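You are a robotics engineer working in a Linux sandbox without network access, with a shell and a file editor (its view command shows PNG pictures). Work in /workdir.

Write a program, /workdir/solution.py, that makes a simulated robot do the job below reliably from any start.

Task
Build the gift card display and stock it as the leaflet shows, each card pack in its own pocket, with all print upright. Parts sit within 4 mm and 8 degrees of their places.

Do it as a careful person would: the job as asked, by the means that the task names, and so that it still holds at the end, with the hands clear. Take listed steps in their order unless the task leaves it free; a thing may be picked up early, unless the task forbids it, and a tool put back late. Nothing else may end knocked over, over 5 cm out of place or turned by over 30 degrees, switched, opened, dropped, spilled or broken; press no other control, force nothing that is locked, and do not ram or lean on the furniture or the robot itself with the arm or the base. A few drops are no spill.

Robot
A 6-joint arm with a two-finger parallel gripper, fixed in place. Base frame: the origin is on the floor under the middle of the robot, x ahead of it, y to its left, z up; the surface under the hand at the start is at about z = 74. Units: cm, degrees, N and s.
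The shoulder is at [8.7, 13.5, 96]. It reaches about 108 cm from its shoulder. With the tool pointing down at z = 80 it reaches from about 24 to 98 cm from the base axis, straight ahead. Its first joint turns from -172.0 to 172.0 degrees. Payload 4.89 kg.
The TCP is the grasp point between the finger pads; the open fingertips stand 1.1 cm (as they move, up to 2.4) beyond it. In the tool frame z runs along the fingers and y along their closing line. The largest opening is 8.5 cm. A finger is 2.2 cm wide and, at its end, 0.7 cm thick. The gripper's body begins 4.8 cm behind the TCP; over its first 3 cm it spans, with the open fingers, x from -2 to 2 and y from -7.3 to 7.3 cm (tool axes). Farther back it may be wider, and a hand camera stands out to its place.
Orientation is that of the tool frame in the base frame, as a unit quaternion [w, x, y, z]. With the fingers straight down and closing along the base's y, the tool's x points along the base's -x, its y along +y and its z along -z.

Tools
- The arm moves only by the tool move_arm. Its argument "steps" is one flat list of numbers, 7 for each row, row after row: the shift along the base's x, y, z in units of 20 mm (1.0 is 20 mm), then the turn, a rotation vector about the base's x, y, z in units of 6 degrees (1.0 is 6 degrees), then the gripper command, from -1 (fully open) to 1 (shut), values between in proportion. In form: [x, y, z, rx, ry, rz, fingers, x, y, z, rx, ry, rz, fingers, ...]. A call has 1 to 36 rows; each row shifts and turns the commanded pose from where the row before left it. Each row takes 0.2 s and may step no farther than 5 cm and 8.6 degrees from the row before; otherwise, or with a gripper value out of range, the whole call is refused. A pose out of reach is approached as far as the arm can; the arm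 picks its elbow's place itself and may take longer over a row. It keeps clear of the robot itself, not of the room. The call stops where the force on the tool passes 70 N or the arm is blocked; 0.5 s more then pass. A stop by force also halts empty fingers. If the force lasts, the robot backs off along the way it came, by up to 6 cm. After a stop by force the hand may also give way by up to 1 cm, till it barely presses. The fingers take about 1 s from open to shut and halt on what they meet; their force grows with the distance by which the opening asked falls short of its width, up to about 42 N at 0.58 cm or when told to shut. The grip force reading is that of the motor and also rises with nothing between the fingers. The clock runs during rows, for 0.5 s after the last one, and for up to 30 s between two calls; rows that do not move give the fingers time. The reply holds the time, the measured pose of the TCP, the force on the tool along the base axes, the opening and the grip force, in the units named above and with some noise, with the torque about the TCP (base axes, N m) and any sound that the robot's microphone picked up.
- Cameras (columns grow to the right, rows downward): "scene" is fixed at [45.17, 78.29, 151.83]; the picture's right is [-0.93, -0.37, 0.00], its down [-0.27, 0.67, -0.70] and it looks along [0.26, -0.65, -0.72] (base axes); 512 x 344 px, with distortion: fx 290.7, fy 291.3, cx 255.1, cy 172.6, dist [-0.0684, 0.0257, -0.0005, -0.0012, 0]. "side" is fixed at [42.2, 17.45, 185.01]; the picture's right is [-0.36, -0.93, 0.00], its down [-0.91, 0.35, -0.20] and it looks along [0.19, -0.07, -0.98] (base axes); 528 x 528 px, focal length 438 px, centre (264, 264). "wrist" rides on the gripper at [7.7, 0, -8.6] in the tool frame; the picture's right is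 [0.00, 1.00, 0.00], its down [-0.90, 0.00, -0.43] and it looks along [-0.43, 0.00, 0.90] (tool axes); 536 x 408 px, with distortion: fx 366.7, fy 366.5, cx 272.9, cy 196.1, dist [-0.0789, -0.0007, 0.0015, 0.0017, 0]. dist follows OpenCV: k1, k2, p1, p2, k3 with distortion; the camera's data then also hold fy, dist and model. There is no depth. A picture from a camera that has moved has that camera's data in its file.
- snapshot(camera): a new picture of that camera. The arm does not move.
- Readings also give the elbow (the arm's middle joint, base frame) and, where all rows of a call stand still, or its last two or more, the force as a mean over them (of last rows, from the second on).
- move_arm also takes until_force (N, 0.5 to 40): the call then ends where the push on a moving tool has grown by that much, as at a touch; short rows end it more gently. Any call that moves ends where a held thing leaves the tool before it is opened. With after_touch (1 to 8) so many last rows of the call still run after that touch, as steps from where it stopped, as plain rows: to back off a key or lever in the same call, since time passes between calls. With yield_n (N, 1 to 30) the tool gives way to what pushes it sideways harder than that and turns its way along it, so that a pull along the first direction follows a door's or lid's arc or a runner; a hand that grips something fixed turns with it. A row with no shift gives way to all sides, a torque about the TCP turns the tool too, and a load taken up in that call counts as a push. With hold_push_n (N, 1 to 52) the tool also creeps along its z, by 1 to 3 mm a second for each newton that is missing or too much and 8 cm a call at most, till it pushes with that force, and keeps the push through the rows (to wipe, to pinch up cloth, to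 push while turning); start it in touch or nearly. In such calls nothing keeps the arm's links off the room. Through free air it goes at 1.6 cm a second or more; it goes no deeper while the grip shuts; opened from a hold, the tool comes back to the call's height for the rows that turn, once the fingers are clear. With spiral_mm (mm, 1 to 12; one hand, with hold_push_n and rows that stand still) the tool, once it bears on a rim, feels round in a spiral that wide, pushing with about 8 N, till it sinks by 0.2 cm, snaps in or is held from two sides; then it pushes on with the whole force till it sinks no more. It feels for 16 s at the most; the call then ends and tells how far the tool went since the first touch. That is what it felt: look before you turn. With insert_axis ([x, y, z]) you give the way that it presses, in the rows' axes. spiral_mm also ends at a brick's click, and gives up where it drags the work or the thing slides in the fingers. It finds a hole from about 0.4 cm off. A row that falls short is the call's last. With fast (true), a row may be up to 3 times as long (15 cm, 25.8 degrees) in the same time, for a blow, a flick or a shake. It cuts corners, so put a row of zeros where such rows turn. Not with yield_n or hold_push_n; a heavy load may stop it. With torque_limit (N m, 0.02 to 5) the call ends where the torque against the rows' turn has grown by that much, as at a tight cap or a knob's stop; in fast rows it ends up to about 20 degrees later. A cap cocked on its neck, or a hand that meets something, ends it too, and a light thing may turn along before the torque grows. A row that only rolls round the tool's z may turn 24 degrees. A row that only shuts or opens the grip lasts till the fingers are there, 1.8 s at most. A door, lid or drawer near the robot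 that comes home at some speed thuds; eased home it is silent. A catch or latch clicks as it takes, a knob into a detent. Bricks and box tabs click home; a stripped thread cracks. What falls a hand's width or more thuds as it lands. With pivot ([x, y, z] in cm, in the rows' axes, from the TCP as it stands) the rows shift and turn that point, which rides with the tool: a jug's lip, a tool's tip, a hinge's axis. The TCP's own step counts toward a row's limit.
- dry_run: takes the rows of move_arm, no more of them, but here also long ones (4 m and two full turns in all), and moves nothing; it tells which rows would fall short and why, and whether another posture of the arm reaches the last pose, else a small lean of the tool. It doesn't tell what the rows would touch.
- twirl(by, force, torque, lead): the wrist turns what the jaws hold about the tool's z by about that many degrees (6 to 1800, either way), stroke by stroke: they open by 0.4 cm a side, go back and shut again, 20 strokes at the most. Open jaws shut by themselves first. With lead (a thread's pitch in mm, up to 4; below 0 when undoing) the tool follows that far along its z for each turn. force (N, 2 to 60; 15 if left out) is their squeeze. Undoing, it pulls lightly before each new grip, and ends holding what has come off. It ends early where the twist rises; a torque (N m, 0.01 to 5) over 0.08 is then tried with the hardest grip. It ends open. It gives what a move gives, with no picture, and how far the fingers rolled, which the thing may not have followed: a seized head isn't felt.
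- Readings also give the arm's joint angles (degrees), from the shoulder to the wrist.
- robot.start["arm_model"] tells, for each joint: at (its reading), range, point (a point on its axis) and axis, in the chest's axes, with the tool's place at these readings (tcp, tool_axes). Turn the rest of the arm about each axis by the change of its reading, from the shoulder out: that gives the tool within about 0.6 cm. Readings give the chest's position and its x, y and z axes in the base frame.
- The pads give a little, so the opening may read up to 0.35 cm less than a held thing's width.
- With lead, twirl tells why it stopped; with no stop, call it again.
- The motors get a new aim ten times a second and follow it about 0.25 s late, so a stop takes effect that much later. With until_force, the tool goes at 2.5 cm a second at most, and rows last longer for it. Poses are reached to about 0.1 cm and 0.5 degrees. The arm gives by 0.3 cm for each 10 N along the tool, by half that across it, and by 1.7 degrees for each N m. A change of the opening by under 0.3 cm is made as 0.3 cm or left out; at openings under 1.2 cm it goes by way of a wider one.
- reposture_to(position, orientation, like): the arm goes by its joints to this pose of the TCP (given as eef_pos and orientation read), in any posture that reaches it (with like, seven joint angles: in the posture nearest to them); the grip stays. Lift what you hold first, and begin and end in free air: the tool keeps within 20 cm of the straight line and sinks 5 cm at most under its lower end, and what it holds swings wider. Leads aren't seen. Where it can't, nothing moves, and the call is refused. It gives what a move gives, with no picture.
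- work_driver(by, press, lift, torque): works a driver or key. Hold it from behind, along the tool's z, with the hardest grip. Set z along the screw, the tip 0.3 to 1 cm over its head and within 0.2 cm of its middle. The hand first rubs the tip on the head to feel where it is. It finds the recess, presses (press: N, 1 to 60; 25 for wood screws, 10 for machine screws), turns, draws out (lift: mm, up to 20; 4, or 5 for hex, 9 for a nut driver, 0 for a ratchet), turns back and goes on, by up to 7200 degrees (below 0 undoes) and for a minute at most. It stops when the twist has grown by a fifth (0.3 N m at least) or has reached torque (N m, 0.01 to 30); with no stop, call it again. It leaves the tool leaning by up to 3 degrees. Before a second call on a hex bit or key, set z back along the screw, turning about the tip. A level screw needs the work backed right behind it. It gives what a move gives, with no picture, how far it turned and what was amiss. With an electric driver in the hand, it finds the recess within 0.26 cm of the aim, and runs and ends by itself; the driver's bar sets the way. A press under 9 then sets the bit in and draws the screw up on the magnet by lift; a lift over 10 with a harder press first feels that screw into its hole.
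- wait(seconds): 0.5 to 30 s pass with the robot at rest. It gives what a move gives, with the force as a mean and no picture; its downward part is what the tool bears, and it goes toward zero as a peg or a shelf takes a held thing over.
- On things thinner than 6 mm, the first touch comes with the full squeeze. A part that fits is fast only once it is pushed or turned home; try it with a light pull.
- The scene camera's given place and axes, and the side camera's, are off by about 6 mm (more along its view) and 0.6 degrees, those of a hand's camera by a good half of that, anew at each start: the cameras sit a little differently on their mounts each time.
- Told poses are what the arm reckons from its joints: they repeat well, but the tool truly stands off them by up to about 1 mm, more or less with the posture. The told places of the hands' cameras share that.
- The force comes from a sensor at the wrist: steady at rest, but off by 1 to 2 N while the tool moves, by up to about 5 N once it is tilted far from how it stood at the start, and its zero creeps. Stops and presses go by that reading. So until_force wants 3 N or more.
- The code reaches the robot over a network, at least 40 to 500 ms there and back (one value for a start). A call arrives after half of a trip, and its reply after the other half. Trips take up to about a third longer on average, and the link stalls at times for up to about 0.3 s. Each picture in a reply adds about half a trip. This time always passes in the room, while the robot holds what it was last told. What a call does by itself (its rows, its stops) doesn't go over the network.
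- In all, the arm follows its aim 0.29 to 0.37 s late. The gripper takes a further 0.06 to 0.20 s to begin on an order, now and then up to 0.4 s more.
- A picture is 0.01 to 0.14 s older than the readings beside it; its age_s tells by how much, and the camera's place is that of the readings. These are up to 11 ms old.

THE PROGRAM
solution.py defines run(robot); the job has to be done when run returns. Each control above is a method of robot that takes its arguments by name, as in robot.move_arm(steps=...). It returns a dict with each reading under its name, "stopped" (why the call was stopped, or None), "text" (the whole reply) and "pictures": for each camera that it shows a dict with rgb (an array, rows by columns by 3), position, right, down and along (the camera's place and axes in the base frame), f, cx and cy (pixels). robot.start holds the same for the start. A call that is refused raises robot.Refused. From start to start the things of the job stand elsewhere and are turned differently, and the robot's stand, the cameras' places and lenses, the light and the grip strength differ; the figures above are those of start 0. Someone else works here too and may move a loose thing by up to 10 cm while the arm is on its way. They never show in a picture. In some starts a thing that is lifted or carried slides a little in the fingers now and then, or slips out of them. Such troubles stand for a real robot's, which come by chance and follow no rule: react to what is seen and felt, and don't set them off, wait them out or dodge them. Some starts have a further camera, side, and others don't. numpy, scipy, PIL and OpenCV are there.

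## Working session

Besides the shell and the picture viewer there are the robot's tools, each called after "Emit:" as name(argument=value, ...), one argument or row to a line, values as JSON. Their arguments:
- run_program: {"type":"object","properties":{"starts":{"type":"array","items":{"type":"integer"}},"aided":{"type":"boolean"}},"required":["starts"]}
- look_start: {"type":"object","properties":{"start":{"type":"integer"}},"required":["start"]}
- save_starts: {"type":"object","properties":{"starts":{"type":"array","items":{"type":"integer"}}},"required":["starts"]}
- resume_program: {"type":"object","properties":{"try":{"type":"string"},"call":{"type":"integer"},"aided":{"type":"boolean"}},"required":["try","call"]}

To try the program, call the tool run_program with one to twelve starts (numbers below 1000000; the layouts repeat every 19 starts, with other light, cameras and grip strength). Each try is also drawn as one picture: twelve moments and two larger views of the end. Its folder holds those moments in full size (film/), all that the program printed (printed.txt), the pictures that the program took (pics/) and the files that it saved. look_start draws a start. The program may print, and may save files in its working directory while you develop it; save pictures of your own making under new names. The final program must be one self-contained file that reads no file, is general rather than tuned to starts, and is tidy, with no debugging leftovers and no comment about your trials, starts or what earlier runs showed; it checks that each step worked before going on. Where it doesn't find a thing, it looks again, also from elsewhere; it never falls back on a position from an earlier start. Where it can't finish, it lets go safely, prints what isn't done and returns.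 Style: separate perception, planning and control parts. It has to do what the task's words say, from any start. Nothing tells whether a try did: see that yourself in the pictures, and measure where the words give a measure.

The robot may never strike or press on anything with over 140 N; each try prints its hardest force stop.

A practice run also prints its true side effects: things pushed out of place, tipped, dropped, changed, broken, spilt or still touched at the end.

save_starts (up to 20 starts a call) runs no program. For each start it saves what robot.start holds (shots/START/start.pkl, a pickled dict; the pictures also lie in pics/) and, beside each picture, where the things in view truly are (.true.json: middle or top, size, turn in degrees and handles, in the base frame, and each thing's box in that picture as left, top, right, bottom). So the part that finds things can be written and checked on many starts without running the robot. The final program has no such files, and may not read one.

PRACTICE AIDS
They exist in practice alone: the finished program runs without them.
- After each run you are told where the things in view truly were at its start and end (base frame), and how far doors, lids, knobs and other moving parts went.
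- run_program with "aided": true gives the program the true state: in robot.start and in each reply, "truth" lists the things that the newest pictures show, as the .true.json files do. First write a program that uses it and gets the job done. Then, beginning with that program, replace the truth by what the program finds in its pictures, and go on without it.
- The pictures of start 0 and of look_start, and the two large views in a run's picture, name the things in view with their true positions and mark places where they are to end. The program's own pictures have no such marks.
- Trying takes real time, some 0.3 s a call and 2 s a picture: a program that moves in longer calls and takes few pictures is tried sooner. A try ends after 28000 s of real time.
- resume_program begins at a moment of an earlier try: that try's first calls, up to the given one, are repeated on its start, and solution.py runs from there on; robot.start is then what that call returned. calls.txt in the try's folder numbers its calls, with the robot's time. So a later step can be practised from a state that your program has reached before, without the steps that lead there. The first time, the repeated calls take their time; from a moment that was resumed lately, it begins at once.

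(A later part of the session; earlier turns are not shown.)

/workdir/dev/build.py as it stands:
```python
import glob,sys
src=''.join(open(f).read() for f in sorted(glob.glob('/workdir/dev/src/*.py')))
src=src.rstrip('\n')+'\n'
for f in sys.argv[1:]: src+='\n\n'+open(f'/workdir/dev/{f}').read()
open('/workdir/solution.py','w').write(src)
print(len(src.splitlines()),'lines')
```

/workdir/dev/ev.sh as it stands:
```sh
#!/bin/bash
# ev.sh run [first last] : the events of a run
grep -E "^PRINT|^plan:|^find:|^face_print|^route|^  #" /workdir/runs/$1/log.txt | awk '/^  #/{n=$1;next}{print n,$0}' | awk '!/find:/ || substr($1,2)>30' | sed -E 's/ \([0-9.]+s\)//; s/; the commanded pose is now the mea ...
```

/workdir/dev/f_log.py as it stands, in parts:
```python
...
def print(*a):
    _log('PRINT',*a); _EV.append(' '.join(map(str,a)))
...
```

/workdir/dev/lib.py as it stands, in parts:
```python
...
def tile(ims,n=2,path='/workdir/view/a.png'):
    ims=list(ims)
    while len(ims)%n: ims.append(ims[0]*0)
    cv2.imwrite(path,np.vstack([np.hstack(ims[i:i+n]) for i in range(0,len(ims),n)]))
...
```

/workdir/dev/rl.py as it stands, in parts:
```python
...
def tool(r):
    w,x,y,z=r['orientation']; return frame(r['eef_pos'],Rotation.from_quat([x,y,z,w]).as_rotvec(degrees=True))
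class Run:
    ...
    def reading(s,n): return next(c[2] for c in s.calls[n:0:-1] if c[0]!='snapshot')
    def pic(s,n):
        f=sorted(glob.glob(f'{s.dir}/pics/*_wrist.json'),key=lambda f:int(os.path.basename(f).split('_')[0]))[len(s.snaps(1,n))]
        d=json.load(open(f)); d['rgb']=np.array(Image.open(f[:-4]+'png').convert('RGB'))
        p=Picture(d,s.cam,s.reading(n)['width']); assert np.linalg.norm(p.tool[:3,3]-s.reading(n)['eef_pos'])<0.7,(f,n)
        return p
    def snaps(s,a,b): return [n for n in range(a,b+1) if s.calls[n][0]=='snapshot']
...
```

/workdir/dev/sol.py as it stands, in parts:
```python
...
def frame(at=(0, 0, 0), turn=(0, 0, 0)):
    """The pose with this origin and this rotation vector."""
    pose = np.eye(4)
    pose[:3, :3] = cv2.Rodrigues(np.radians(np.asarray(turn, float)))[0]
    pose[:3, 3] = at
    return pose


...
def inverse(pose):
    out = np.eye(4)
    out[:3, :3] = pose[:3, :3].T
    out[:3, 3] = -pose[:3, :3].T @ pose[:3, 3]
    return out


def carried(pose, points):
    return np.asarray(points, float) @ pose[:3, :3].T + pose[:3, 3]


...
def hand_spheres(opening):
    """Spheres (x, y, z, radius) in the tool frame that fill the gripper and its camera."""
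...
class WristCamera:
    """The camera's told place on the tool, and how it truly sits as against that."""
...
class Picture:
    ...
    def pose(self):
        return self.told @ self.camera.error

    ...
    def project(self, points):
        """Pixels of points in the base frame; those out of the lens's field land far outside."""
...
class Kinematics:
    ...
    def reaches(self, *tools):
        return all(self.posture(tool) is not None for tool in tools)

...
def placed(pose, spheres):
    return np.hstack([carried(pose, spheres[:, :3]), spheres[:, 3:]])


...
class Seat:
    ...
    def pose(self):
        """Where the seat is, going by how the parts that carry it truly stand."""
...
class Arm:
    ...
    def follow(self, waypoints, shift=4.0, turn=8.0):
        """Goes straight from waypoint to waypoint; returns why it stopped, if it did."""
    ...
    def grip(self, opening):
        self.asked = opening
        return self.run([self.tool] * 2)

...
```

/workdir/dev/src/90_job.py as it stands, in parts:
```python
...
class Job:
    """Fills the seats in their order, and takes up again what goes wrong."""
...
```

```bash
cd /workdir/dev && ./ev.sh 012_start40 | uniq -f1 | awk '{k=$0; sub(/^#[0-9]+ /,"",k); if(c[k]++<1) print}' | head -90
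```

```text
#26 plan: side -> left side tilt 0 tips [-1.6 0. -7.9 0. 0. 0. ] roll 0
#48 plan: side -> right side tilt 0 tips [-1.6 0. -7.9 0. 0. 0. ] roll -6
#69 plan: shelf -> shelf 1 tilt 0 tips [-0. 0. -1.2 0. 0. 0. ] roll 0
#82 PRINT PRACTICE DROP of the shelf.
#93 find: shelf at [62.7 7.7 75.3] up [-0. 1. 0.] sup 0.9 weak 0.8 n15
#93 plan: shelf -> shelf 1 tilt 0 tips [-0. 0. -1.2 -0. -0. -180. ] roll 0
#114 plan: shelf -> shelf 2 tilt 0 tips [-0. 0. -1.2 0. 0. 0. ] roll 0
#138 plan: shelf -> free spot tilt 45 tips [-0. -0.2 -2. -41.7 -100.8 100.8] roll 0
#165 plan: shelf -> shelf 2 tilt 60 tips [-0. 0. -1.2 0. -30. 0. ] roll 0
#193 plan: shelf -> free spot tilt 45 tips [-0. -0.2 -2. 84.9 35.1 35.1] roll 0
#202 PRINT the fingers met something at the shelf.
#240 plan: shelf -> shelf 3 tilt 60 tips [-0. 0. -1.2 0. 30. 0. ] roll 0
#264 plan: orange -> orange tilt 0 tips [-0. 0. -3.8 -0. -0. -180. ] roll 0
#294 plan: blue -> blue tilt 0 tips [-0. 0. -3.8 -0. -0. -180. ] roll 0
#318 plan: purple -> purple tilt 0 tips [-0. 0. -3.8 -0. -0. -180. ] roll 0
#331 PRINT PRACTICE DROP of the purple.
#342 find: purple at [58.8 -8.1 76.6] up [0. -0. 1.] sup 0.8 weak 0.8 n11
#430 PRINT the purple is not in its seat.
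#440 find: purple NONE sup 0.6 weak 0.5 n9
#458 find: purple NONE sup 0.5 weak 0.3 n9
#474 find: purple NONE sup 0.6 weak 0.3 n9
#474 plan: pink -> pink tilt 0 tips [-0. 0. -3.8 0. 0. 0. ] roll 0
#548 PRINT the pink did not go in.
#570 find: purple at [77.7 11.6 84.2] up [0.0 0.0 1. ] sup 0.6 weak 0.6 n9
#570 plan: purple -> purple tilt 46 tips [2.6 0. -3.8 68.8 -0. -166.3 ] roll 0
#572 PRINT the purple has moved.
#582 find: purple at [78.5 10.4 78.4 ] up [-0.5 0.1 0.8] sup 0.7 weak 0.3 n9
#582 face_print: purple up [-0.5 0.1 0.8]
#582 plan: NONE
#582 PRINT no grasp is found for the purple.
#592 find: purple at [78.4 9.3 78.8] up [-0.3 0.1 0.9] sup 0.7 weak 0.6 n9
#648 PRINT the hand has no room at the pink.
#959 find: purple NONE sup 0.5 weak 0.6 n9
#977 find: purple NONE sup 0.5 weak 0.4 n9
#993 find: purple at [78.2 8.3 79.3] up [-0.3 0.1 0.9] sup 0.5 weak 0.5 n9
#1137 PRINT the pink is not in its seat.
#1147 face_print: pink up [1. -0.0 -0.0]
#1181 plan: green -> free spot tilt 0 tips [-0. 0. -3.8 -0. -0. -180. ] roll 0
#1212 PRINT no grasp is found for the pink.
#1256 plan: green -> green tilt 0 tips [-0. 0. -3.8 -0. -0. -180. ] roll 0
#1281 plan: red -> red tilt 0 tips [-0. 0. -3.8 -0. -0. -180. ] roll 0
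#1293 PRINT PRACTICE DROP of the red.
#1304 face_print: red up [-0. 1. 0.]
#1338 plan: red -> free spot tilt 18 tips [2.5 -0.2 -2.7 -18.6 -117.5 117.5] roll 0
#1349 PRINT the arm stopped on its way: fell short.
#1377 PRINT the red is not in the grip.
#1387 face_print: red up [-0. 1. -0.]
#1387 plan: red -> free spot tilt 45 tips [-0. 0.2 -2.7 84.9 35.1 35.1] roll 0
#1415 plan: red -> red tilt 45 tips [-0. 0. -3.8 -68.8 0. -166.3 ] roll 0
#1442 plan: header -> header tilt 30 tips [-6.7 0. -7.2 -46.5 0. -173.8] roll 0
#1452 PRINT the arm stopped on its way: stopped in row 6: the held thing left the tool.
#1463 face_print: header up [-0. -0.9 -0.2]
#1463 PRINT no grasp is found for the header.
#1493 plan: strip -> strip tilt 1 tips [-2. 0. -3.7 -0. -0. -180. ] roll 2
#1496 PRINT there is no way to the strip.
#1506 plan: strip -> strip tilt 0 tips [-2. 0. -3.7 -0. -0. -180. ] roll 4
#1514 PRINT the strip did not come up: stopped in row 7: the held thing left the tool.
#1610 face_print: header up [0.0 -0.9 -0.2]
#1654 face_print: header up [0.0 -0.9 -0.3]
#1654 face_print: purple up [0.9 -0.1 -0.2]
#1664 face_print: header up [-0.0 -0.9 -0.3]
#1664 face_print: purple up [-0.9 -0.2 -0.2]
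#1694 face_print: purple up [-0.8 -0.1 -0.4]
#1732 PRINT Stopped, as all attempts are used up. Not done: purple, pink, header.
```

View /workdir/runs/012_start40/film.png

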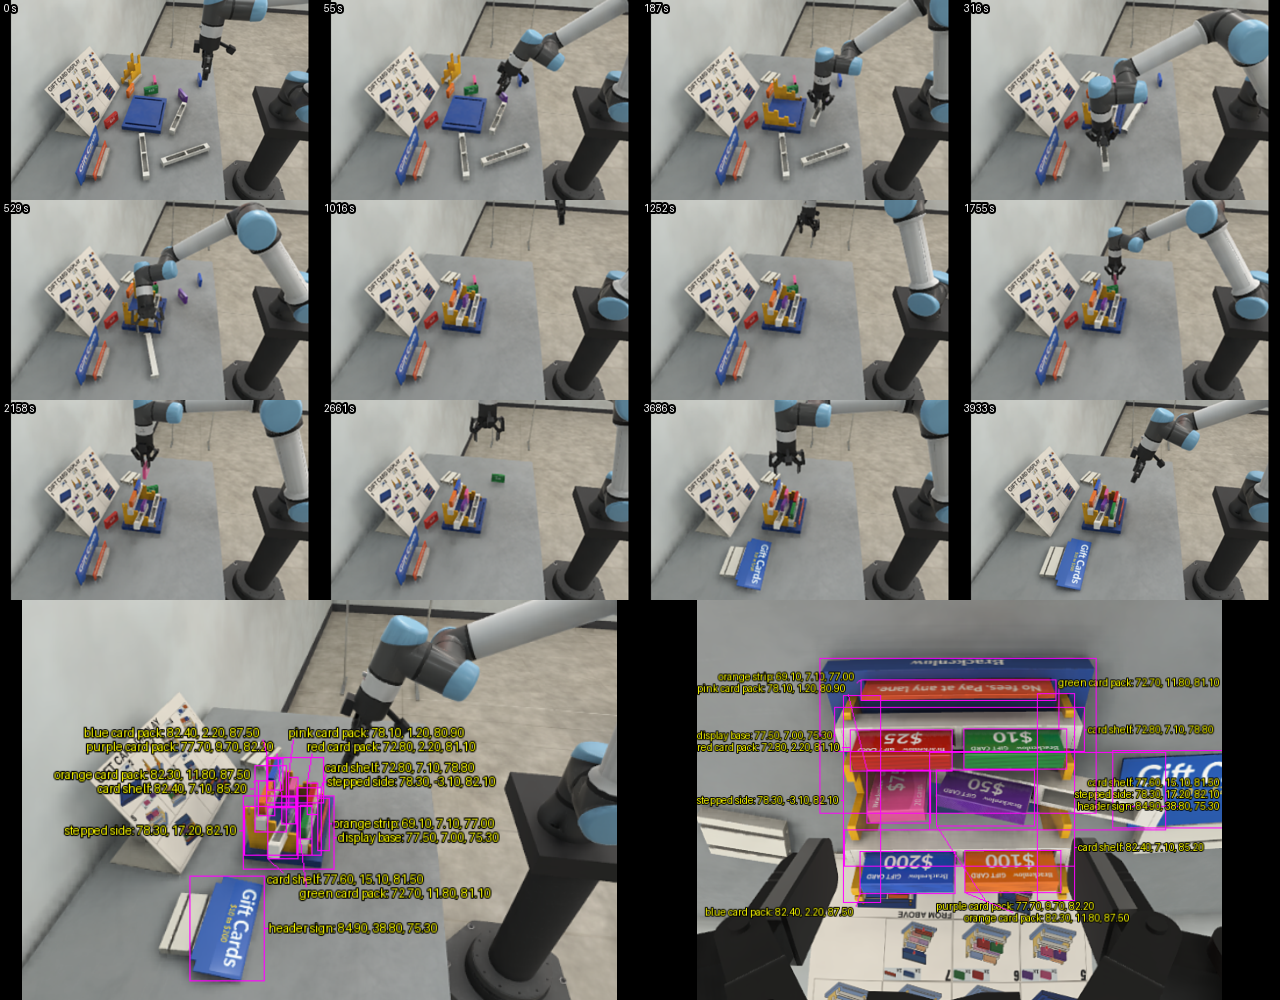

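```bash
cd /workdir/dev && cat > seg.sh <<'EOF'
#!/bin/bash
# seg.sh run from to [exclude] : compact log between two call numbers
awk -v a=$2 -v b=$3 '/^  #/{n=substr($1,2)+0} n>=a && n<=b' /workdir/runs/$1/log.txt | grep -v -E "snap|${4:-register}" | sed -E 's/ T=\[[^]]*\]//; s/ \([0-9.]+s\)//; s/; the commanded pose is now the measured one//; s/: the force on the tool changed by as much as was asked/ FORCE/; s/ g=[0-9.]+//; s/ t=[0-9.]+//; s/move_arm //; s/ +/ /g; s/\[ /[/g; s/-0\. /0 /g; s/ 0\. / 0 /g' | cut -c1-140
EOF
chmod +x seg.sh; ./seg.sh 012_start40 114 193; cat > tt.py <<'EOF'
# truth track of things of one name
from rl import *
R=Run(sys.argv[1]); last={}
for n in range(int(sys.argv[3]),int(sys.argv[4])):
    s=' '.join(f"{t['centre']}y{t['yaw']:.0f}" for t in R.calls[n][2].get('truth') or [] if sys.argv[2] in t['name'])
    if s and s!=last: print(n,s); last=s
EOF
python tt.py 012_start40 shelf 160 300 | cut -c1-130 | awk 'NR%2==1' | head -30
```

```text
find_at: == shelf [-0.07 -0.05 0.09 0.22 0.03 0 ] sup 0.94 weak 0.96 of 64 n1
plan: shelf -> shelf 2 tilt 0 tips [0 0 -1.2 0 0. 0 ] roll 0 open 4.6 back 3.0 lift 1.3
 #115 15r p=[73.06, 33.59, 84.63] F=[0.0, -1.0, 0.1] w=8.49 
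refit: shelf True [-0.06 0.02 0.07 0 -0.01 -0.04] sup 0.86 weak 0.87 of 153 n1
 #117 2r p=[73.06, 33.57, 84.64] F=[-0.3, -0.9, 0.0] w=4.59 
 #118 4r p=[73.18, 33.51, 80.71] F=[-0.5, -0.4, 0.3] w=4.59 
refit: shelf True [0.01 -0.03 0.02 0.01 0 0 ] sup 0.80 weak 0.69 of 152 n1
 #120 6r 8 p=[73.03, 33.48, 77.74] F=[0.0, -0.4, 0.4] w=4.59 
 #121 2r p=[73.02, 33.48, 77.75] F=[0.3, -0.3, 0.0] w=2.61 
 #122 6r p=[73.02, 33.49, 78.97] F=[-0.3, -1.0, -1.3] w=2.61 
hold_in: shelf True [0.01 0.01 0.01 0.08 0.01 0.18] sup 0.75 weak 0.54 of 119 n80
take: hold [-0.02 0.01 -3.62 0.08 -0.18 0.18]
 #124 9r p=[73.0, 33.49, 84.22] F=[-0.5, -0.8, -1.5] w=2.61 
 #125 8r p=[71.8, 33.14, 83.9] F=[-0.3, -0.3, 0.2] w=2.61 
 #126 2r p=[71.8, 33.15, 83.89] F=[-0.2, -0.1, 1.1] w=5.16 
 #127 2r p=[71.8, 33.14, 83.89] F=[-0.3, -0.3, 1.0] w=0.0 
PRINT Looking again, as PRACTICE DROP of the shelf.
 #128 2r p=[71.8, 33.14, 83.89] F=[-0.2, -0.3, 0.8] w=0.0 
 #129 6r p=[71.83, 33.15, 94.19] F=[-0.2, -0.3, 0.8] w=0.0 
 #130 2r p=[71.83, 33.16, 94.17] F=[-0.3, -0.2, 0.6] w=8.52 
 #131 15r p=[63.57, 7.0, 97.65] F=[-0.2, -0.2, 0.6] w=8.52 
 #133 19r p=[75.22, 22.01, 104.73] F=[-0.3, -0.9, -0.6] w=8.52 
 #135 13r p=[62.52, 28.34, 104.69] F=[0.3, -0.5, -0.5] w=8.52 
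 #137 13r p=[65.23, 42.21, 104.8] F=[-0.8, -1.3, -1.0] w=8.52 
find_at: == shelf None sup 0.24 weak 0.12 of 83 n26
find: shelf at [70.22 32.51 75.33] up [0. 1. -0.] sup 0.85 weak 0.85 of 387 n19
plan: shelf -> free spot tilt 45 tips [0 -0.27 -2. -41.77 -100.84 100.84] roll 0 open 4.4 back 4.5 lift 3.3
 #139 17r p=[60.9, 0.24, 82.87] F=[0.7, -0.1, 2.6] w=8.52 
refit: shelf True [0.07 0 0.02 0 0.04 -0.01] sup 0.94 weak 0.86 of 88 n1
 #141 2r p=[60.9, 0.23, 82.89] F=[0.7, -0.1, 2.7] w=4.44 
 #142 5r p=[61.85, 3.02, 79.92] F=[1.2, 0.0, 2.9] w=4.44 
refit: shelf True [-0.06 0.01 0.01 0 0 0 ] sup 0.95 weak 0.79 of 72 n1
 #144 9r 8 p=[62.75, 6.05, 76.74] F=[0.6, -0.4, 2.8] w=4.44 
 #145 2r p=[62.74, 6.05, 76.74] F=[0.9, -0.6, 2.7] w=2.4 
 #146 9r p=[62.71, 6.07, 80.04] F=[0.8, -0.3, 1.6] w=2.4 
hold_in: shelf True [0 -0.05 0.01 -0.1 0.09 0.01] sup 0.92 weak 0.72 of 44 n8
take: hold [-0.17 -1.99 -2.21 -41.98 100.76 100.86]
plan_drop: hover 1.0 rel 0.0 open 4.0 back 4.5
 #148 36r p=[43.63, 27.53, 90.05] F=[-0.9, 0.4, 0.3] w=2.4 
hold_in: shelf True [0. 0 0.01 0 0 0.01] sup 0.89 weak 0.86 of 45 n8
measure: part-seat [-3.2 -0.1 0.11 0.12 0.12 -0.22]
plan_drop: hover 1.0 rel 0.0 open 4.0 back 4.5
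 #150 4r 8 p=[43.58, 27.29, 88.06] F=[-0.7, 0.2, 0.2] w=2.4 
 #151 1r 8 p=[43.57, 27.42, 88.07] F=[-0.4, 0.3, -0.1] w=2.4 
hold_in: shelf True [0 0 0 0 0 0.] sup 0.86 weak 0.88 of 45 n8
measure: part-seat [-1.19 -0.05 0.02 0.1 0.14 -0.23]
 #153 1r 8 p=[43.59, 27.4, 87.94] F=[-0.9, 0.2, 0.1] w=2.4 
 #154 5r 6 p=[43.54, 27.4, 86.92] F=[-0.7, 0.4, 1.8] w=2.4 stopped in row 5 FORCE; the commanded pose now lies on the row's line, as far alo
hold_in: shelf True [0 0 0. 0 0.01 0.01] sup 0.91 weak 0.90 of 45 n8
measure: part-seat [-0.05 0 0.02 0.12 0.1 -0.24]
 #156 2r p=[43.53, 27.4, 86.92] F=[-0.8, 0.0, 1.5] w=3.99 
 #157 10r 12 p=[40.3, 27.4, 90.1] F=[0.2, -0.1, 0.0] w=3.99 
put: ok
 #158 10r p=[40.29, 27.41, 98.83] F=[-1.1, 0.2, 1.0] w=3.99 
 #159 2r p=[40.29, 27.41, 98.83] F=[-0.8, 0.2, 0.8] w=8.52 
 #160 23r p=[48.02, 18.59, 108.65] F=[-0.6, -0.2, -0.5] w=8.52 
 #162 13r p=[37.66, 21.95, 108.6] F=[0.2, -0.2, -0.2] w=8.52 
 #164 13r p=[38.26, 32.81, 108.72] F=[-0.2, -0.9, -0.3] w=8.52 
refit: shelf True [-0.03 -0.01 -0.02 0.08 0.01 -0.03] sup 0.81 weak 0.77 of 337 n1
plan: shelf -> shelf 2 tilt 60 tips [0 0 -1.2 0 -30. 0 ] roll 0 open 4.6 back 3.5 lift 1.3
 #166 29r p=[45.0, 35.18, 90.21] F=[-1.2, 0.9, -3.4] w=8.52 
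refit: shelf True [-0.05 0.03 0 -0.16 0.02 0.01] sup 0.67 weak 0.64 of 148 n1
 #168 2r p=[44.99, 35.18, 90.22] F=[-1.4, 0.9, -3.5] w=4.65 
 #169 5r p=[44.93, 31.72, 88.25] F=[-1.7, 1.0, -3.9] w=4.65 
refit: shelf True [-0.04 -0.01 0 -0.37 0.02 0 ] sup 0.70 weak 0.65 of 145 n1
 #171 8r 8 p=[44.98, 28.73, 86.5] F=[-1.8, 0.3, -3.7] w=4.65 
 #172 2r p=[44.97, 28.73, 86.49] F=[-2.2, 0.5, -3.5] w=2.61 
 #173 6r p=[44.98, 28.71, 87.73] F=[-1.6, 0.8, -5.3] w=2.61 
hold_in: shelf True [-0.02 0.02 0.11 -0.04 0.04 -0.09] sup 0.81 weak 0.80 of 137 n8
take: hold [-0.61 0.02 -3.38 -0.07 30.07 -0.08]
plan_drop: hover 5.7 rel 0.0 open 3.3 back 4.0
 #175 7r p=[44.96, 28.69, 102.38] F=[-2.0, 1.0, -5.2] w=2.61 
 #176 33r p=[77.49, 8.26, 93.36] F=[-1.0, 0.1, -2.6] w=2.61 
 #177 4r p=[77.52, 8.12, 91.51] F=[-0.2, -0.1, -2.7] w=2.61 
hold_in: shelf True [0. -0.01 -0.01 0.01 -0.05 -0.01] sup 0.78 weak 0.73 of 137 n80
measure: part-seat [-0.15 -0.06 7.93 -0.25 0.25 0.02]
plan_drop: hover 5.7 rel 0.0 open 3.3 back 4.0
 #179 5r 8 p=[77.46, 7.87, 89.54] F=[-0.9, -0.1, -2.6] w=2.61 
 #180 1r 8 p=[77.58, 8.01, 89.51] F=[-1.2, 0.0, -2.8] w=2.61 
 #181 1r 8 p=[77.58, 8.01, 89.49] F=[-1.1, 0.0, -2.9] w=2.61 
 #182 1r 8 p=[77.46, 7.97, 89.5] F=[-1.0, -0.2, -2.8] w=2.61 
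 #183 1r 8 p=[77.46, 7.98, 89.49] F=[-1.3, 0.2, -3.2] w=2.61 
hold_in: shelf True [0 0 0 0.01 0.01 0 ] sup 0.80 weak 0.75 of 137 n8
measure: part-seat [0.04 -0.11 5.87 -0.19 0.27 0.08]
 #185 1r 8 p=[77.56, 8.01, 89.37] F=[-0.8, -0.3, -3.0] w=2.61 
 #186 20r 15 p=[77.57, 8.01, 83.74] F=[-1.8, -0.1, 2.9] w=2.61 
hold_in: shelf True [0. 0 0 0.01 -0.02 0.01] sup 0.81 weak 0.76 of 137 n8
measure: part-seat [-0.08 0.02 0.16 -0.07 0.01 0.02]
 #188 2r p=[77.58, 8.03, 83.74] F=[-0.8, -0.1, -2.0] w=3.36 
 #189 9r 12 p=[77.55, 9.95, 86.93] F=[-0.3, -0.3, -2.7] w=3.36 
put: ok
 #190 5r p=[77.57, 9.94, 92.06] F=[-0.8, -0.1, -2.7] w=3.36 
 #191 2r p=[77.57, 9.95, 92.05] F=[-0.9, -0.2, -2.6] w=8.52 
 #192 19r p=[63.67, 6.75, 100.5] F=[-0.3, -0.1, 0.1] w=8.52 
find_at: == shelf [0.2 -0.06 0.15 0.26 0.02 -0.04] sup 0.72 weak 0.68 of 85 n1
plan: shelf -> free spot tilt 45 tips [0 -0.27 -2. 84.92 35.18 35.18] roll 0 open 4.4 back 4.5 lift 1.3
160 [72.7, 7.1, 78.8]y-90 [45.0, 27.0, 85.2]y90 [70.3, 32.6, 75.3]y-71
173 [72.7, 7.1, 78.8]y-90 [45.0, 27.0, 86.4]y-171 [70.3, 32.6, 75.3]y-71
175 [72.7, 7.1, 78.8]y-90 [45.0, 27.0, 101.1]y179 [70.3, 32.6, 75.3]y-71
177 [72.7, 7.1, 78.8]y-90 [77.5, 6.9, 89.8]y90 [70.3, 32.6, 75.3]y-71
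180 [72.7, 7.1, 78.8]y-90 [77.6, 6.8, 87.8]y90 [70.3, 32.6, 75.3]y-71
185 [72.7, 7.1, 78.8]y-90 [77.6, 6.8, 87.6]y90 [70.3, 32.6, 75.3]y-71
197 [72.8, 7.1, 78.8]y-90 [77.3, 9.6, 88.0]y88 [70.3, 32.6, 75.3]y-71
200 [72.8, 7.1, 78.8]y-90 [77.1, 10.2, 80.6]y86 [70.3, 32.6, 75.3]y-71
202 [72.7, 7.1, 78.8]y-90 [77.3, 9.2, 80.5]y89 [70.3, 32.6, 75.3]y-71
217 [72.7, 7.1, 78.8]y-90 [77.4, 12.1, 87.5]y89 [70.3, 32.6, 75.3]y-71
219 [72.7, 7.1, 78.8]y-90 [77.0, 12.8, 81.0]y83 [70.3, 32.6, 75.3]y-71
221 [72.7, 7.1, 78.8]y-90 [77.1, 12.7, 81.0]y85 [70.2, 32.6, 76.5]y-71
225 [72.7, 7.1, 78.8]y-90 [77.1, 12.7, 81.0]y85 [63.1, 42.0, 86.4]y25
228 [72.7, 7.1, 78.8]y-90 [77.1, 12.7, 81.0]y85 [63.1, 42.0, 86.2]y22
230 [72.7, 7.1, 78.8]y-90 [77.1, 12.7, 81.0]y85 [63.1, 42.0, 85.2]y23
232 [72.7, 7.1, 78.8]y-90 [77.1, 12.7, 81.0]y85 [63.1, 42.0, 85.2]y-90
248 [72.7, 7.1, 78.8]y-90 [77.1, 12.7, 81.0]y85 [63.1, 42.1, 86.5]y173
250 [72.7, 7.1, 78.8]y-90 [77.1, 12.7, 81.0]y85 [63.1, 42.1, 104.2]y168
253 [72.7, 7.1, 78.8]y-90 [77.1, 12.7, 81.0]y85 [82.4, 7.1, 91.4]y-90
257 [72.7, 7.1, 78.8]y-90 [77.1, 12.7, 81.0]y85 [82.3, 7.0, 85.2]y-90
287 [72.7, 7.1, 78.8]y-90 [77.2, 12.7, 81.0]y85 [82.4, 7.0, 85.2]y-90
```

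```bash
cd /workdir/dev && ./seg.sh 012_start40 193 222; python - <<'EOF'
from rl import *
R=Run('012_start40')
for n in (194,196,197,199,200,202,215,217,219):
    r=R.reading(n); T=tool(r); print(n,r['eef_pos'],'z',T[:3,2].round(2),'x',T[:3,0].round(2),r['joint angles'],r['elbow'])
ims=[np.ascontiguousarray(R.pic(n).rgb[::-1,::-1,::-1]) for n in R.snaps(193,206)[:4]]
tile(ims)
EOF
```

```text
find_at: == shelf [0.2 -0.06 0.15 0.26 0.02 -0.04] sup 0.72 weak 0.68 of 85 n1
plan: shelf -> free spot tilt 45 tips [0 -0.27 -2. 84.92 35.18 35.18] roll 0 open 4.4 back 4.5 lift 1.3
 #194 22r p=[72.32, 25.18, 82.84] F=[0.6, -0.5, 2.3] w=8.52 
refit: shelf True [-0.04 0.03 -0.05 0 -0.05 0 ] sup 0.92 weak 0.84 of 102 n1
 #196 2r p=[72.31, 25.18, 82.85] F=[0.7, -0.2, 2.5] w=4.41 
 #197 4r p=[71.46, 27.94, 80.28] F=[2.3, 3.9, 10.5] w=4.41 
refit: shelf True [0.05 0.02 -0.02 0 -0.05 0 ] sup 0.93 weak 0.62 of 76 n1
 #199 5r 8 p=[71.58, 28.02, 80.39] F=[1.0, 0.6, 5.7] w=4.41 stopped in row 5 FORCE; the commanded pose now lies on the row's line, as far al
 #200 10r 8 p=[71.17, 28.59, 79.39] F=[-1.3, -0.8, 2.2] w=4.41 stopped in row 4 FORCE; the commanded pose now lies on the row's line, as far
 #201 2r p=[71.2, 28.59, 79.41] F=[-1.7, -0.9, 2.2] w=4.41 
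 #202 10r 12 p=[72.26, 25.63, 82.67] F=[0.3, -0.4, 1.2] w=4.41 
take TROUBLE the fingers met something at the shelf
PRINT Looking again, as the fingers met something at the shelf.
 #203 8r p=[72.25, 25.6, 91.94] F=[0.7, -1.0, 1.5] w=4.41 
 #204 2r p=[72.26, 25.6, 91.93] F=[0.8, -0.8, 1.5] w=8.52 
 #205 19r p=[63.63, 6.87, 97.71] F=[-0.1, 0.0, 0.9] w=8.52 
 #207 19r p=[72.69, 21.11, 104.69] F=[0.5, -0.6, 0.3] w=8.52 
 #209 13r p=[59.96, 27.33, 104.8] F=[0.4, -0.5, 0.4] w=8.52 
 #211 13r p=[62.51, 41.19, 104.81] F=[0.0, -0.5, 0.1] w=8.52 
plan: shelf -> free spot tilt 45 tips [0 -0.27 -2. 84.92 35.18 35.18] roll 0 open 4.4 back 4.5 lift 1.3
 #213 15r p=[72.44, 25.1, 82.78] F=[1.4, 0.1, 2.0] w=8.52 
refit: shelf True [-0.05 -0.04 0.01 0 0.04 0.01] sup 0.92 weak 0.84 of 93 n1
 #215 2r p=[72.44, 25.1, 82.8] F=[1.2, -0.1, 1.9] w=4.41 
 #216 5r p=[71.48, 28.02, 80.16] F=[1.5, 4.4, 7.7] w=4.41 
refit: shelf True [0.05 0.04 0 0 0 0 ] sup 0.92 weak 0.64 of 76 n1
 #218 5r 8 p=[71.51, 28.04, 80.23] F=[0.4, 0.4, 3.7] w=4.41 stopped in row 5 FORCE; the commanded pose now lies on the row's line, as far al
 #219 9r 8 p=[70.41, 30.73, 76.75] F=[0.1, -0.3, 2.5] w=4.41 
 #220 2r p=[70.38, 30.72, 76.78] F=[-0.6, -0.3, 2.1] w=2.4 
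 #221 6r p=[70.4, 30.74, 78.01] F=[1.2, 0.3, 1.0] w=2.4 
hold_in: shelf True [-0.01 -0.02 -0.03 -0.07 -0.14 0.02] sup 0.89 weak 0.60 of 31 n8
take: hold [-0.27 2.03 -2.23 85.12 -34.55 34.31]
plan_drop: hover 1.0 rel 0.0 open 4.0 back 4.5
194 [72.32, 25.18, 82.84] z [-0.23  0.67 -0.71] x [-0.23  0.67  0.7 ] [-3.5, 44.5, 0.0, 81.0, 104.9, 49.3, 59.7] [35.8, -1.1, 126.3]
196 [72.31, 25.18, 82.85] z [-0.23  0.67 -0.71] x [-0.23  0.67  0.7 ] [-3.5, 44.5, 0.0, 81.0, 104.9, 49.3, 59.7] [35.8, -1.1, 126.3]
197 [71.46, 27.94, 80.28] z [-0.23  0.65 -0.72] x [-0.24  0.68  0.69] [-1.0, 46.3, 0.0, 82.3, 110.1, 49.5, 62.4] [36.7, 0.1, 125.41]
199 [71.58, 28.02, 80.39] z [-0.22  0.64 -0.73] x [-0.25  0.69  0.68] [-0.8, 46.0, 0.0, 82.5, 111.0, 50.2, 63.3] [36.58, 0.29, 125.5]
200 [71.17, 28.59, 79.39] z [-0.22  0.66 -0.72] x [-0.24  0.68  0.69] [-0.6, 46.6, 0.0, 83.7, 113.1, 49.2, 64.2] [36.93, 0.4, 125.21]
202 [72.26, 25.63, 82.67] z [-0.23  0.66 -0.72] x [-0.24  0.68  0.69] [-2.9, 44.6, 0.0, 81.0, 105.8, 50.0, 60.6] [35.81, -0.79, 126.28]
215 [72.44, 25.1, 82.8] z [-0.22  0.67 -0.71] x [-0.23  0.67  0.71] [-3.6, 44.7, 0.0, 80.8, 104.8, 49.1, 60.1] [35.92, -1.2, 126.2]
217 [71.48, 28.02, 80.16] z [-0.23  0.65 -0.72] x [-0.24  0.68  0.69] [-1.0, 46.4, 0.0, 82.2, 110.1, 49.5, 62.4] [36.8, 0.18, 125.29]
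219 [70.41, 30.73, 76.75] z [-0.22  0.66 -0.72] x [-0.24  0.68  0.69] [1.1, 48.9, 0.0, 84.6, 117.4, 48.5, 65.9] [38.01, 1.29, 123.91]
```

View /workdir/view/a.png

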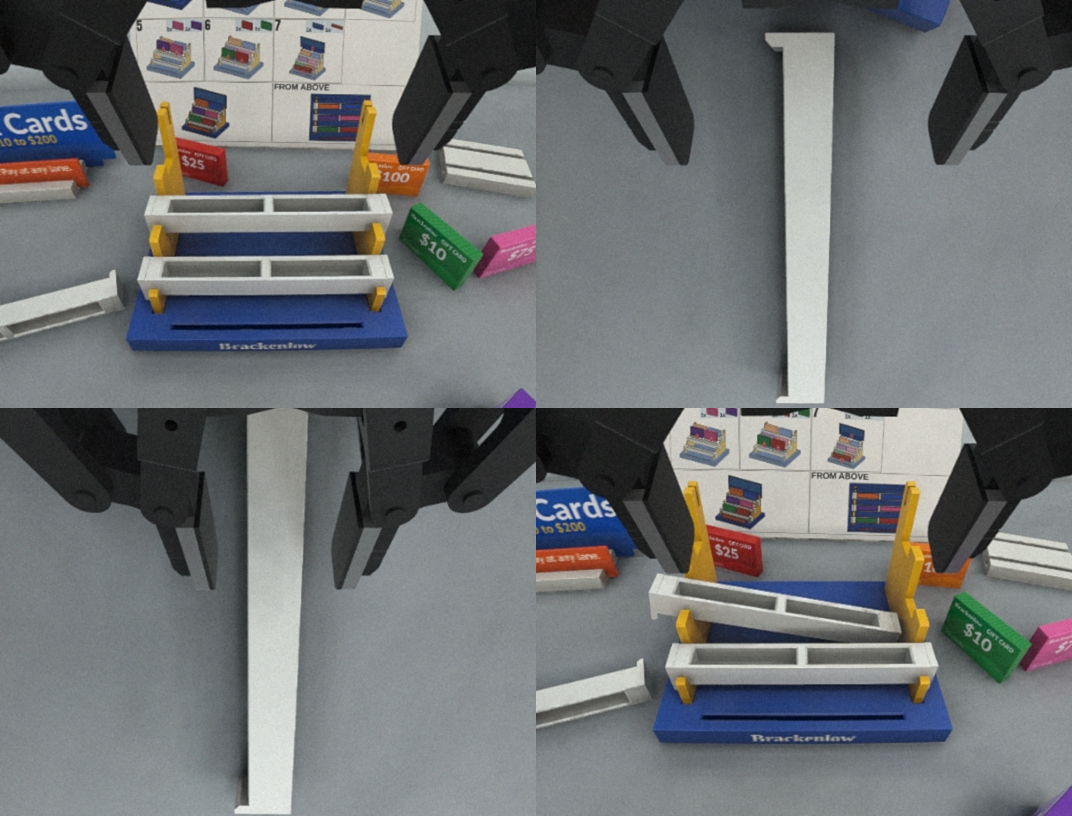

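```bash
cd /workdir/dev && ls /workdir/runs/012_start40/film | head -20; python - <<'EOF'
from lib import *
import json
ims=[]
for s in (0,1,2,3,4,5):
    st=pickle.load(open(f'/workdir/shots/{s}/start.pkl','rb'))
    w,x,y,z=st['orientation']; T=frame(st['eef_pos'],Rotation.from_quat([x,y,z,w]).as_rotvec(degrees=True))
    p=Picture(st['pictures']['scene'],WristCamera(),8.5)
    c=p.project(carried(T,[0,0,-12])).astype(int); k=8
    im=cv2.copyMakeBorder(p.rgb[...,::-1],60,60,60,60,0)[c[1]+10:c[1]+110,c[0]+25:c[0]+95]; im=cv2.resize(im,None,fx=k,fy=k,interpolation=cv2.INTER_CUBIC)
    im=np.clip(255*(im/255.)**0.6,0,255).astype(np.uint8)
    S=placed(T,hand_spheres(8.5))
    for sp in S[S[:,3]>1]:
        q=(p.project(sp[:3])-c+(35,50)+0.5)*k; d=carried(inverse(p.pose),sp[:3])[2]
        cv2.circle(im,tuple(int(v) for v in q),int(k*p.focal[0]*sp[3]/d),(0,255,0),1)
    ims.append(im); print(s,p.pose[:3,3],T[:3,3])
tile(ims[:3],3)
EOF
```

```text
00_0s.png
01_55s.png
02_187s.png
03_316s.png
04_529s.png
05_1016s.png
06_1252s.png
07_1755s.png
08_2158s.png
09_2661s.png
10_3686s.png
11_3933s.png
0 [ 45.17  78.29 151.83] [56.64  3.67 99.24]
1 [  18.96 -104.56  155.67] [ 54.24  34.33 105.84]
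2 [ 50.71 -60.39 157.95] [ 37.22 -28.05 107.8 ]
3 [ 19.11 -65.33 157.08] [ 43.88 -10.43 103.84]
4 [ 40.06  58.46 152.57] [ 38.36 -39.91 104.52]
5 [ 22.18 -70.98 153.28] [ 53.95  15.15 102.53]
```

View /workdir/view/a.png

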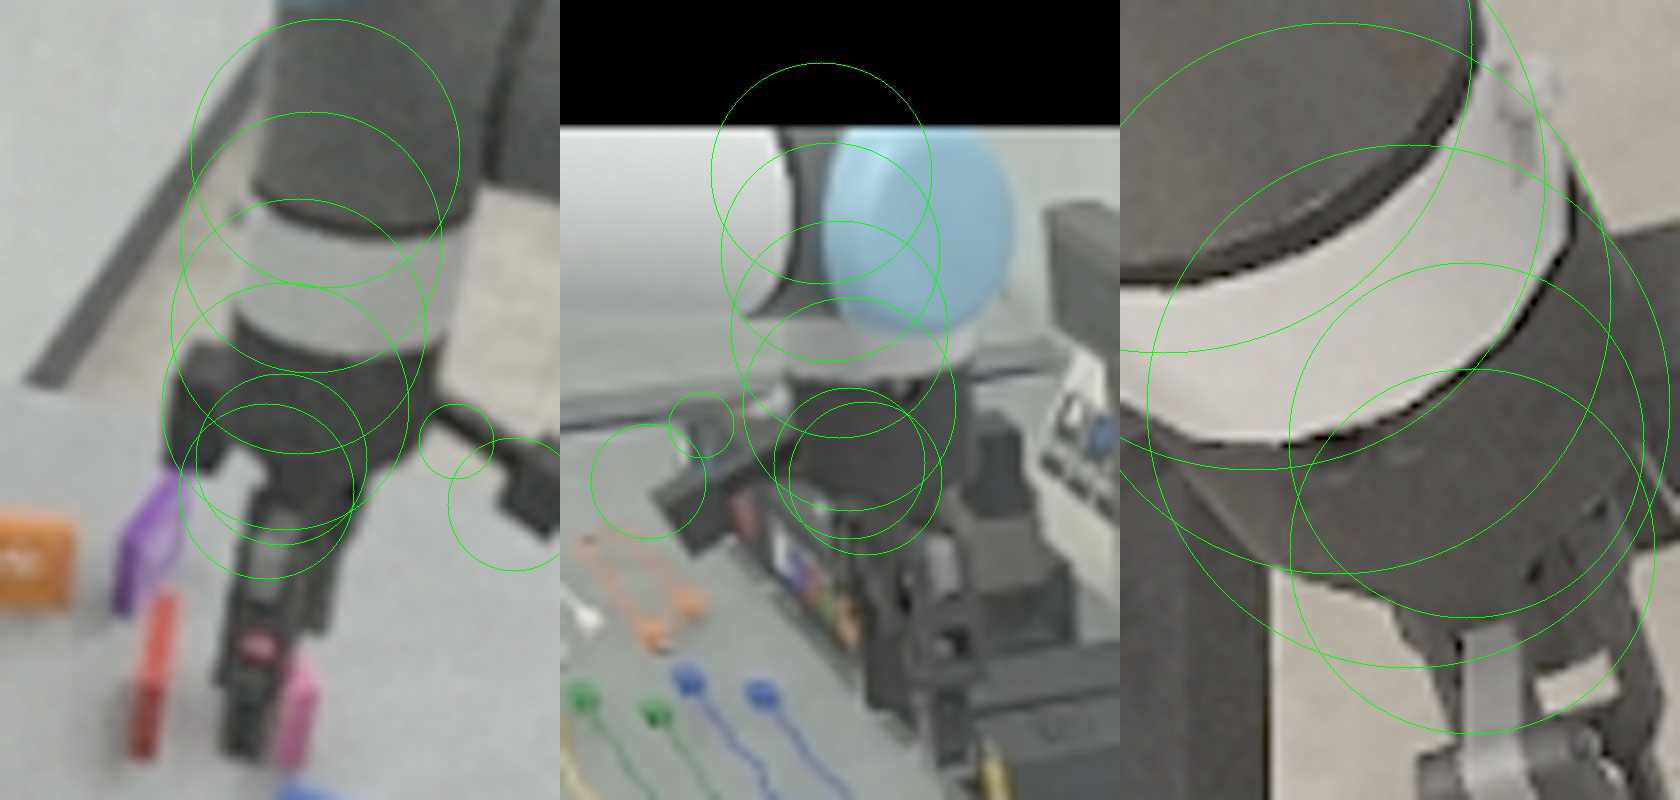

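```bash
cd /workdir/dev && cat > f_hand.py <<'EOF'
def run(robot):
    import pickle
    job=Job(robot); arm=job.arm; cam=Picture(robot.start['pictures']['scene'],WristCamera(),8.5).pose; out=[]
    for spin,w in ((0,8.5),(45,8.5),(90,8.5),(-90,2.0),(-180,2.0)):
        goal=cam@frame((0,0,38))@frame(turn=(-90,0,0))@frame(turn=(0,0,spin))@frame((0,0,9))
        print(spin,job.router.kinematics.reaches(goal),job.router.kinematics.reaches(goal) and arm.follow([goal])); arm.grip(w)
        out.append((arm.tool,arm.opening,dict(robot.snapshot(camera='scene')['pictures']['scene'])))
    pickle.dump(out,open('hand.pkl','wb'))
EOF
python build.py f_hand.py
```

```text
1917 lines
```

Emit:
run_program(
  starts=[0],
  aided=true,
)

```text
start 0: the program ran to its end; ended at 25 s after 14 calls; force stops 0; side effects: none; picture: runs/013_start0/film.png
truly, at the start (base frame, cm): stepped side middle [82.2, -21.1, 81.9], turned -90.0 degrees; stepped side middle [87.2, -21.1, 81.9], turned -90.0 degrees; card shelf middle [49.7, 15.5, 75.6], turned 137.0 degrees; card shelf middle [59.9, 42.7, 75.6], turned -89.0 degrees; card shelf middle [72.6, 38.7, 75.6], turned 127.0 degrees; green card pack middle [90.4, -7.6, 76.7], turned -47.0 degrees; red card pack middle [67.6, -25.5, 76.7], turned -79.0 degrees; purple card pack middle [71.5, -38.2, 76.7], turned 85.0 degrees; pink card pack middle [61.3, -27.4, 76.7], turned 122.0 degrees; orange card pack middle [79.1, -33.1, 76.7], turned -162.0 degrees; blue card pack middle [54.0, -14.4, 76.7], turned -13.0 degrees; orange strip middle [86.0, 38.3, 76.8], turned -90.0 degrees; header sign middle [90.3, 38.4, 79.8], turned -90.0 degrees; display base middle [72.5, 7.0, 75.3], turned -90.0 degrees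; side rack middle [84.7, -21.1, 75.0], turned -90.0 degrees
truly, at the end (base frame, cm): stepped side middle [82.2, -21.1, 81.9], turned -90.0 degrees; stepped side middle [87.2, -21.1, 81.9], turned -90.0 degrees; card shelf middle [49.7, 15.5, 75.6], turned 137.0 degrees; card shelf middle [59.9, 42.7, 75.6], turned -89.0 degrees; card shelf middle [72.6, 38.7, 75.6], turned 127.0 degrees; green card pack middle [90.4, -7.6, 76.7], turned -47.0 degrees; red card pack middle [67.6, -25.5, 76.7], turned -79.0 degrees; purple card pack middle [71.5, -38.2, 76.7], turned 85.0 degrees; pink card pack middle [61.3, -27.4, 76.7], turned 122.0 degrees; orange card pack middle [79.1, -33.1, 76.7], turned -162.0 degrees; blue card pack middle [54.0, -14.4, 76.7], turned -13.0 degrees; orange strip middle [86.0, 38.3, 76.8], turned -90.0 degrees; header sign middle [90.3, 38.4, 79.8], turned -90.0 degrees
0 True None
45 True None
90 True None
-90 True None
-180 False False
```

```bash
cd /workdir/dev && cat > v6.py <<'EOF'
from lib import *
H=pickle.load(open('/workdir/runs/013_start0/hand.pkl','rb')); ims=[]
for T,w,d in H[:3]:
    p=Picture(d,WristCamera(),8.5); k=3
    im=cv2.resize(p.rgb[...,::-1],None,fx=k,fy=k,interpolation=cv2.INTER_CUBIC); im=np.clip(255*(im/255.)**0.55,0,255).astype(np.uint8)
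    P=lambda x:tuple(int(v) for v in (p.project(carried(T,x))+0.5)*k)
    ax=0 if abs(T[:3,0]@p.pose[:3,0])>0.6 else 1
    for a in range(-10,11,2):
        for z in range(-24,3,2):
            x=np.zeros(3); x[ax]=a; x[2]=z; cv2.circle(im,P(x),2,(0,0,255) if a==0 or z%10==0 else (0,255,255),-1)
    for sp in hand_spheres(8.5):
        if sp[3]>1: cv2.circle(im,P(sp[:3]),int(k*p.focal[0]*sp[3]/carried(inverse(p.pose)@T,sp[:3])[2]),(0,255,0),1)
    ims.append(im[100:850,490:1040])
tile(ims,3)
EOF
python v6.py
```

```text
(no output)
```

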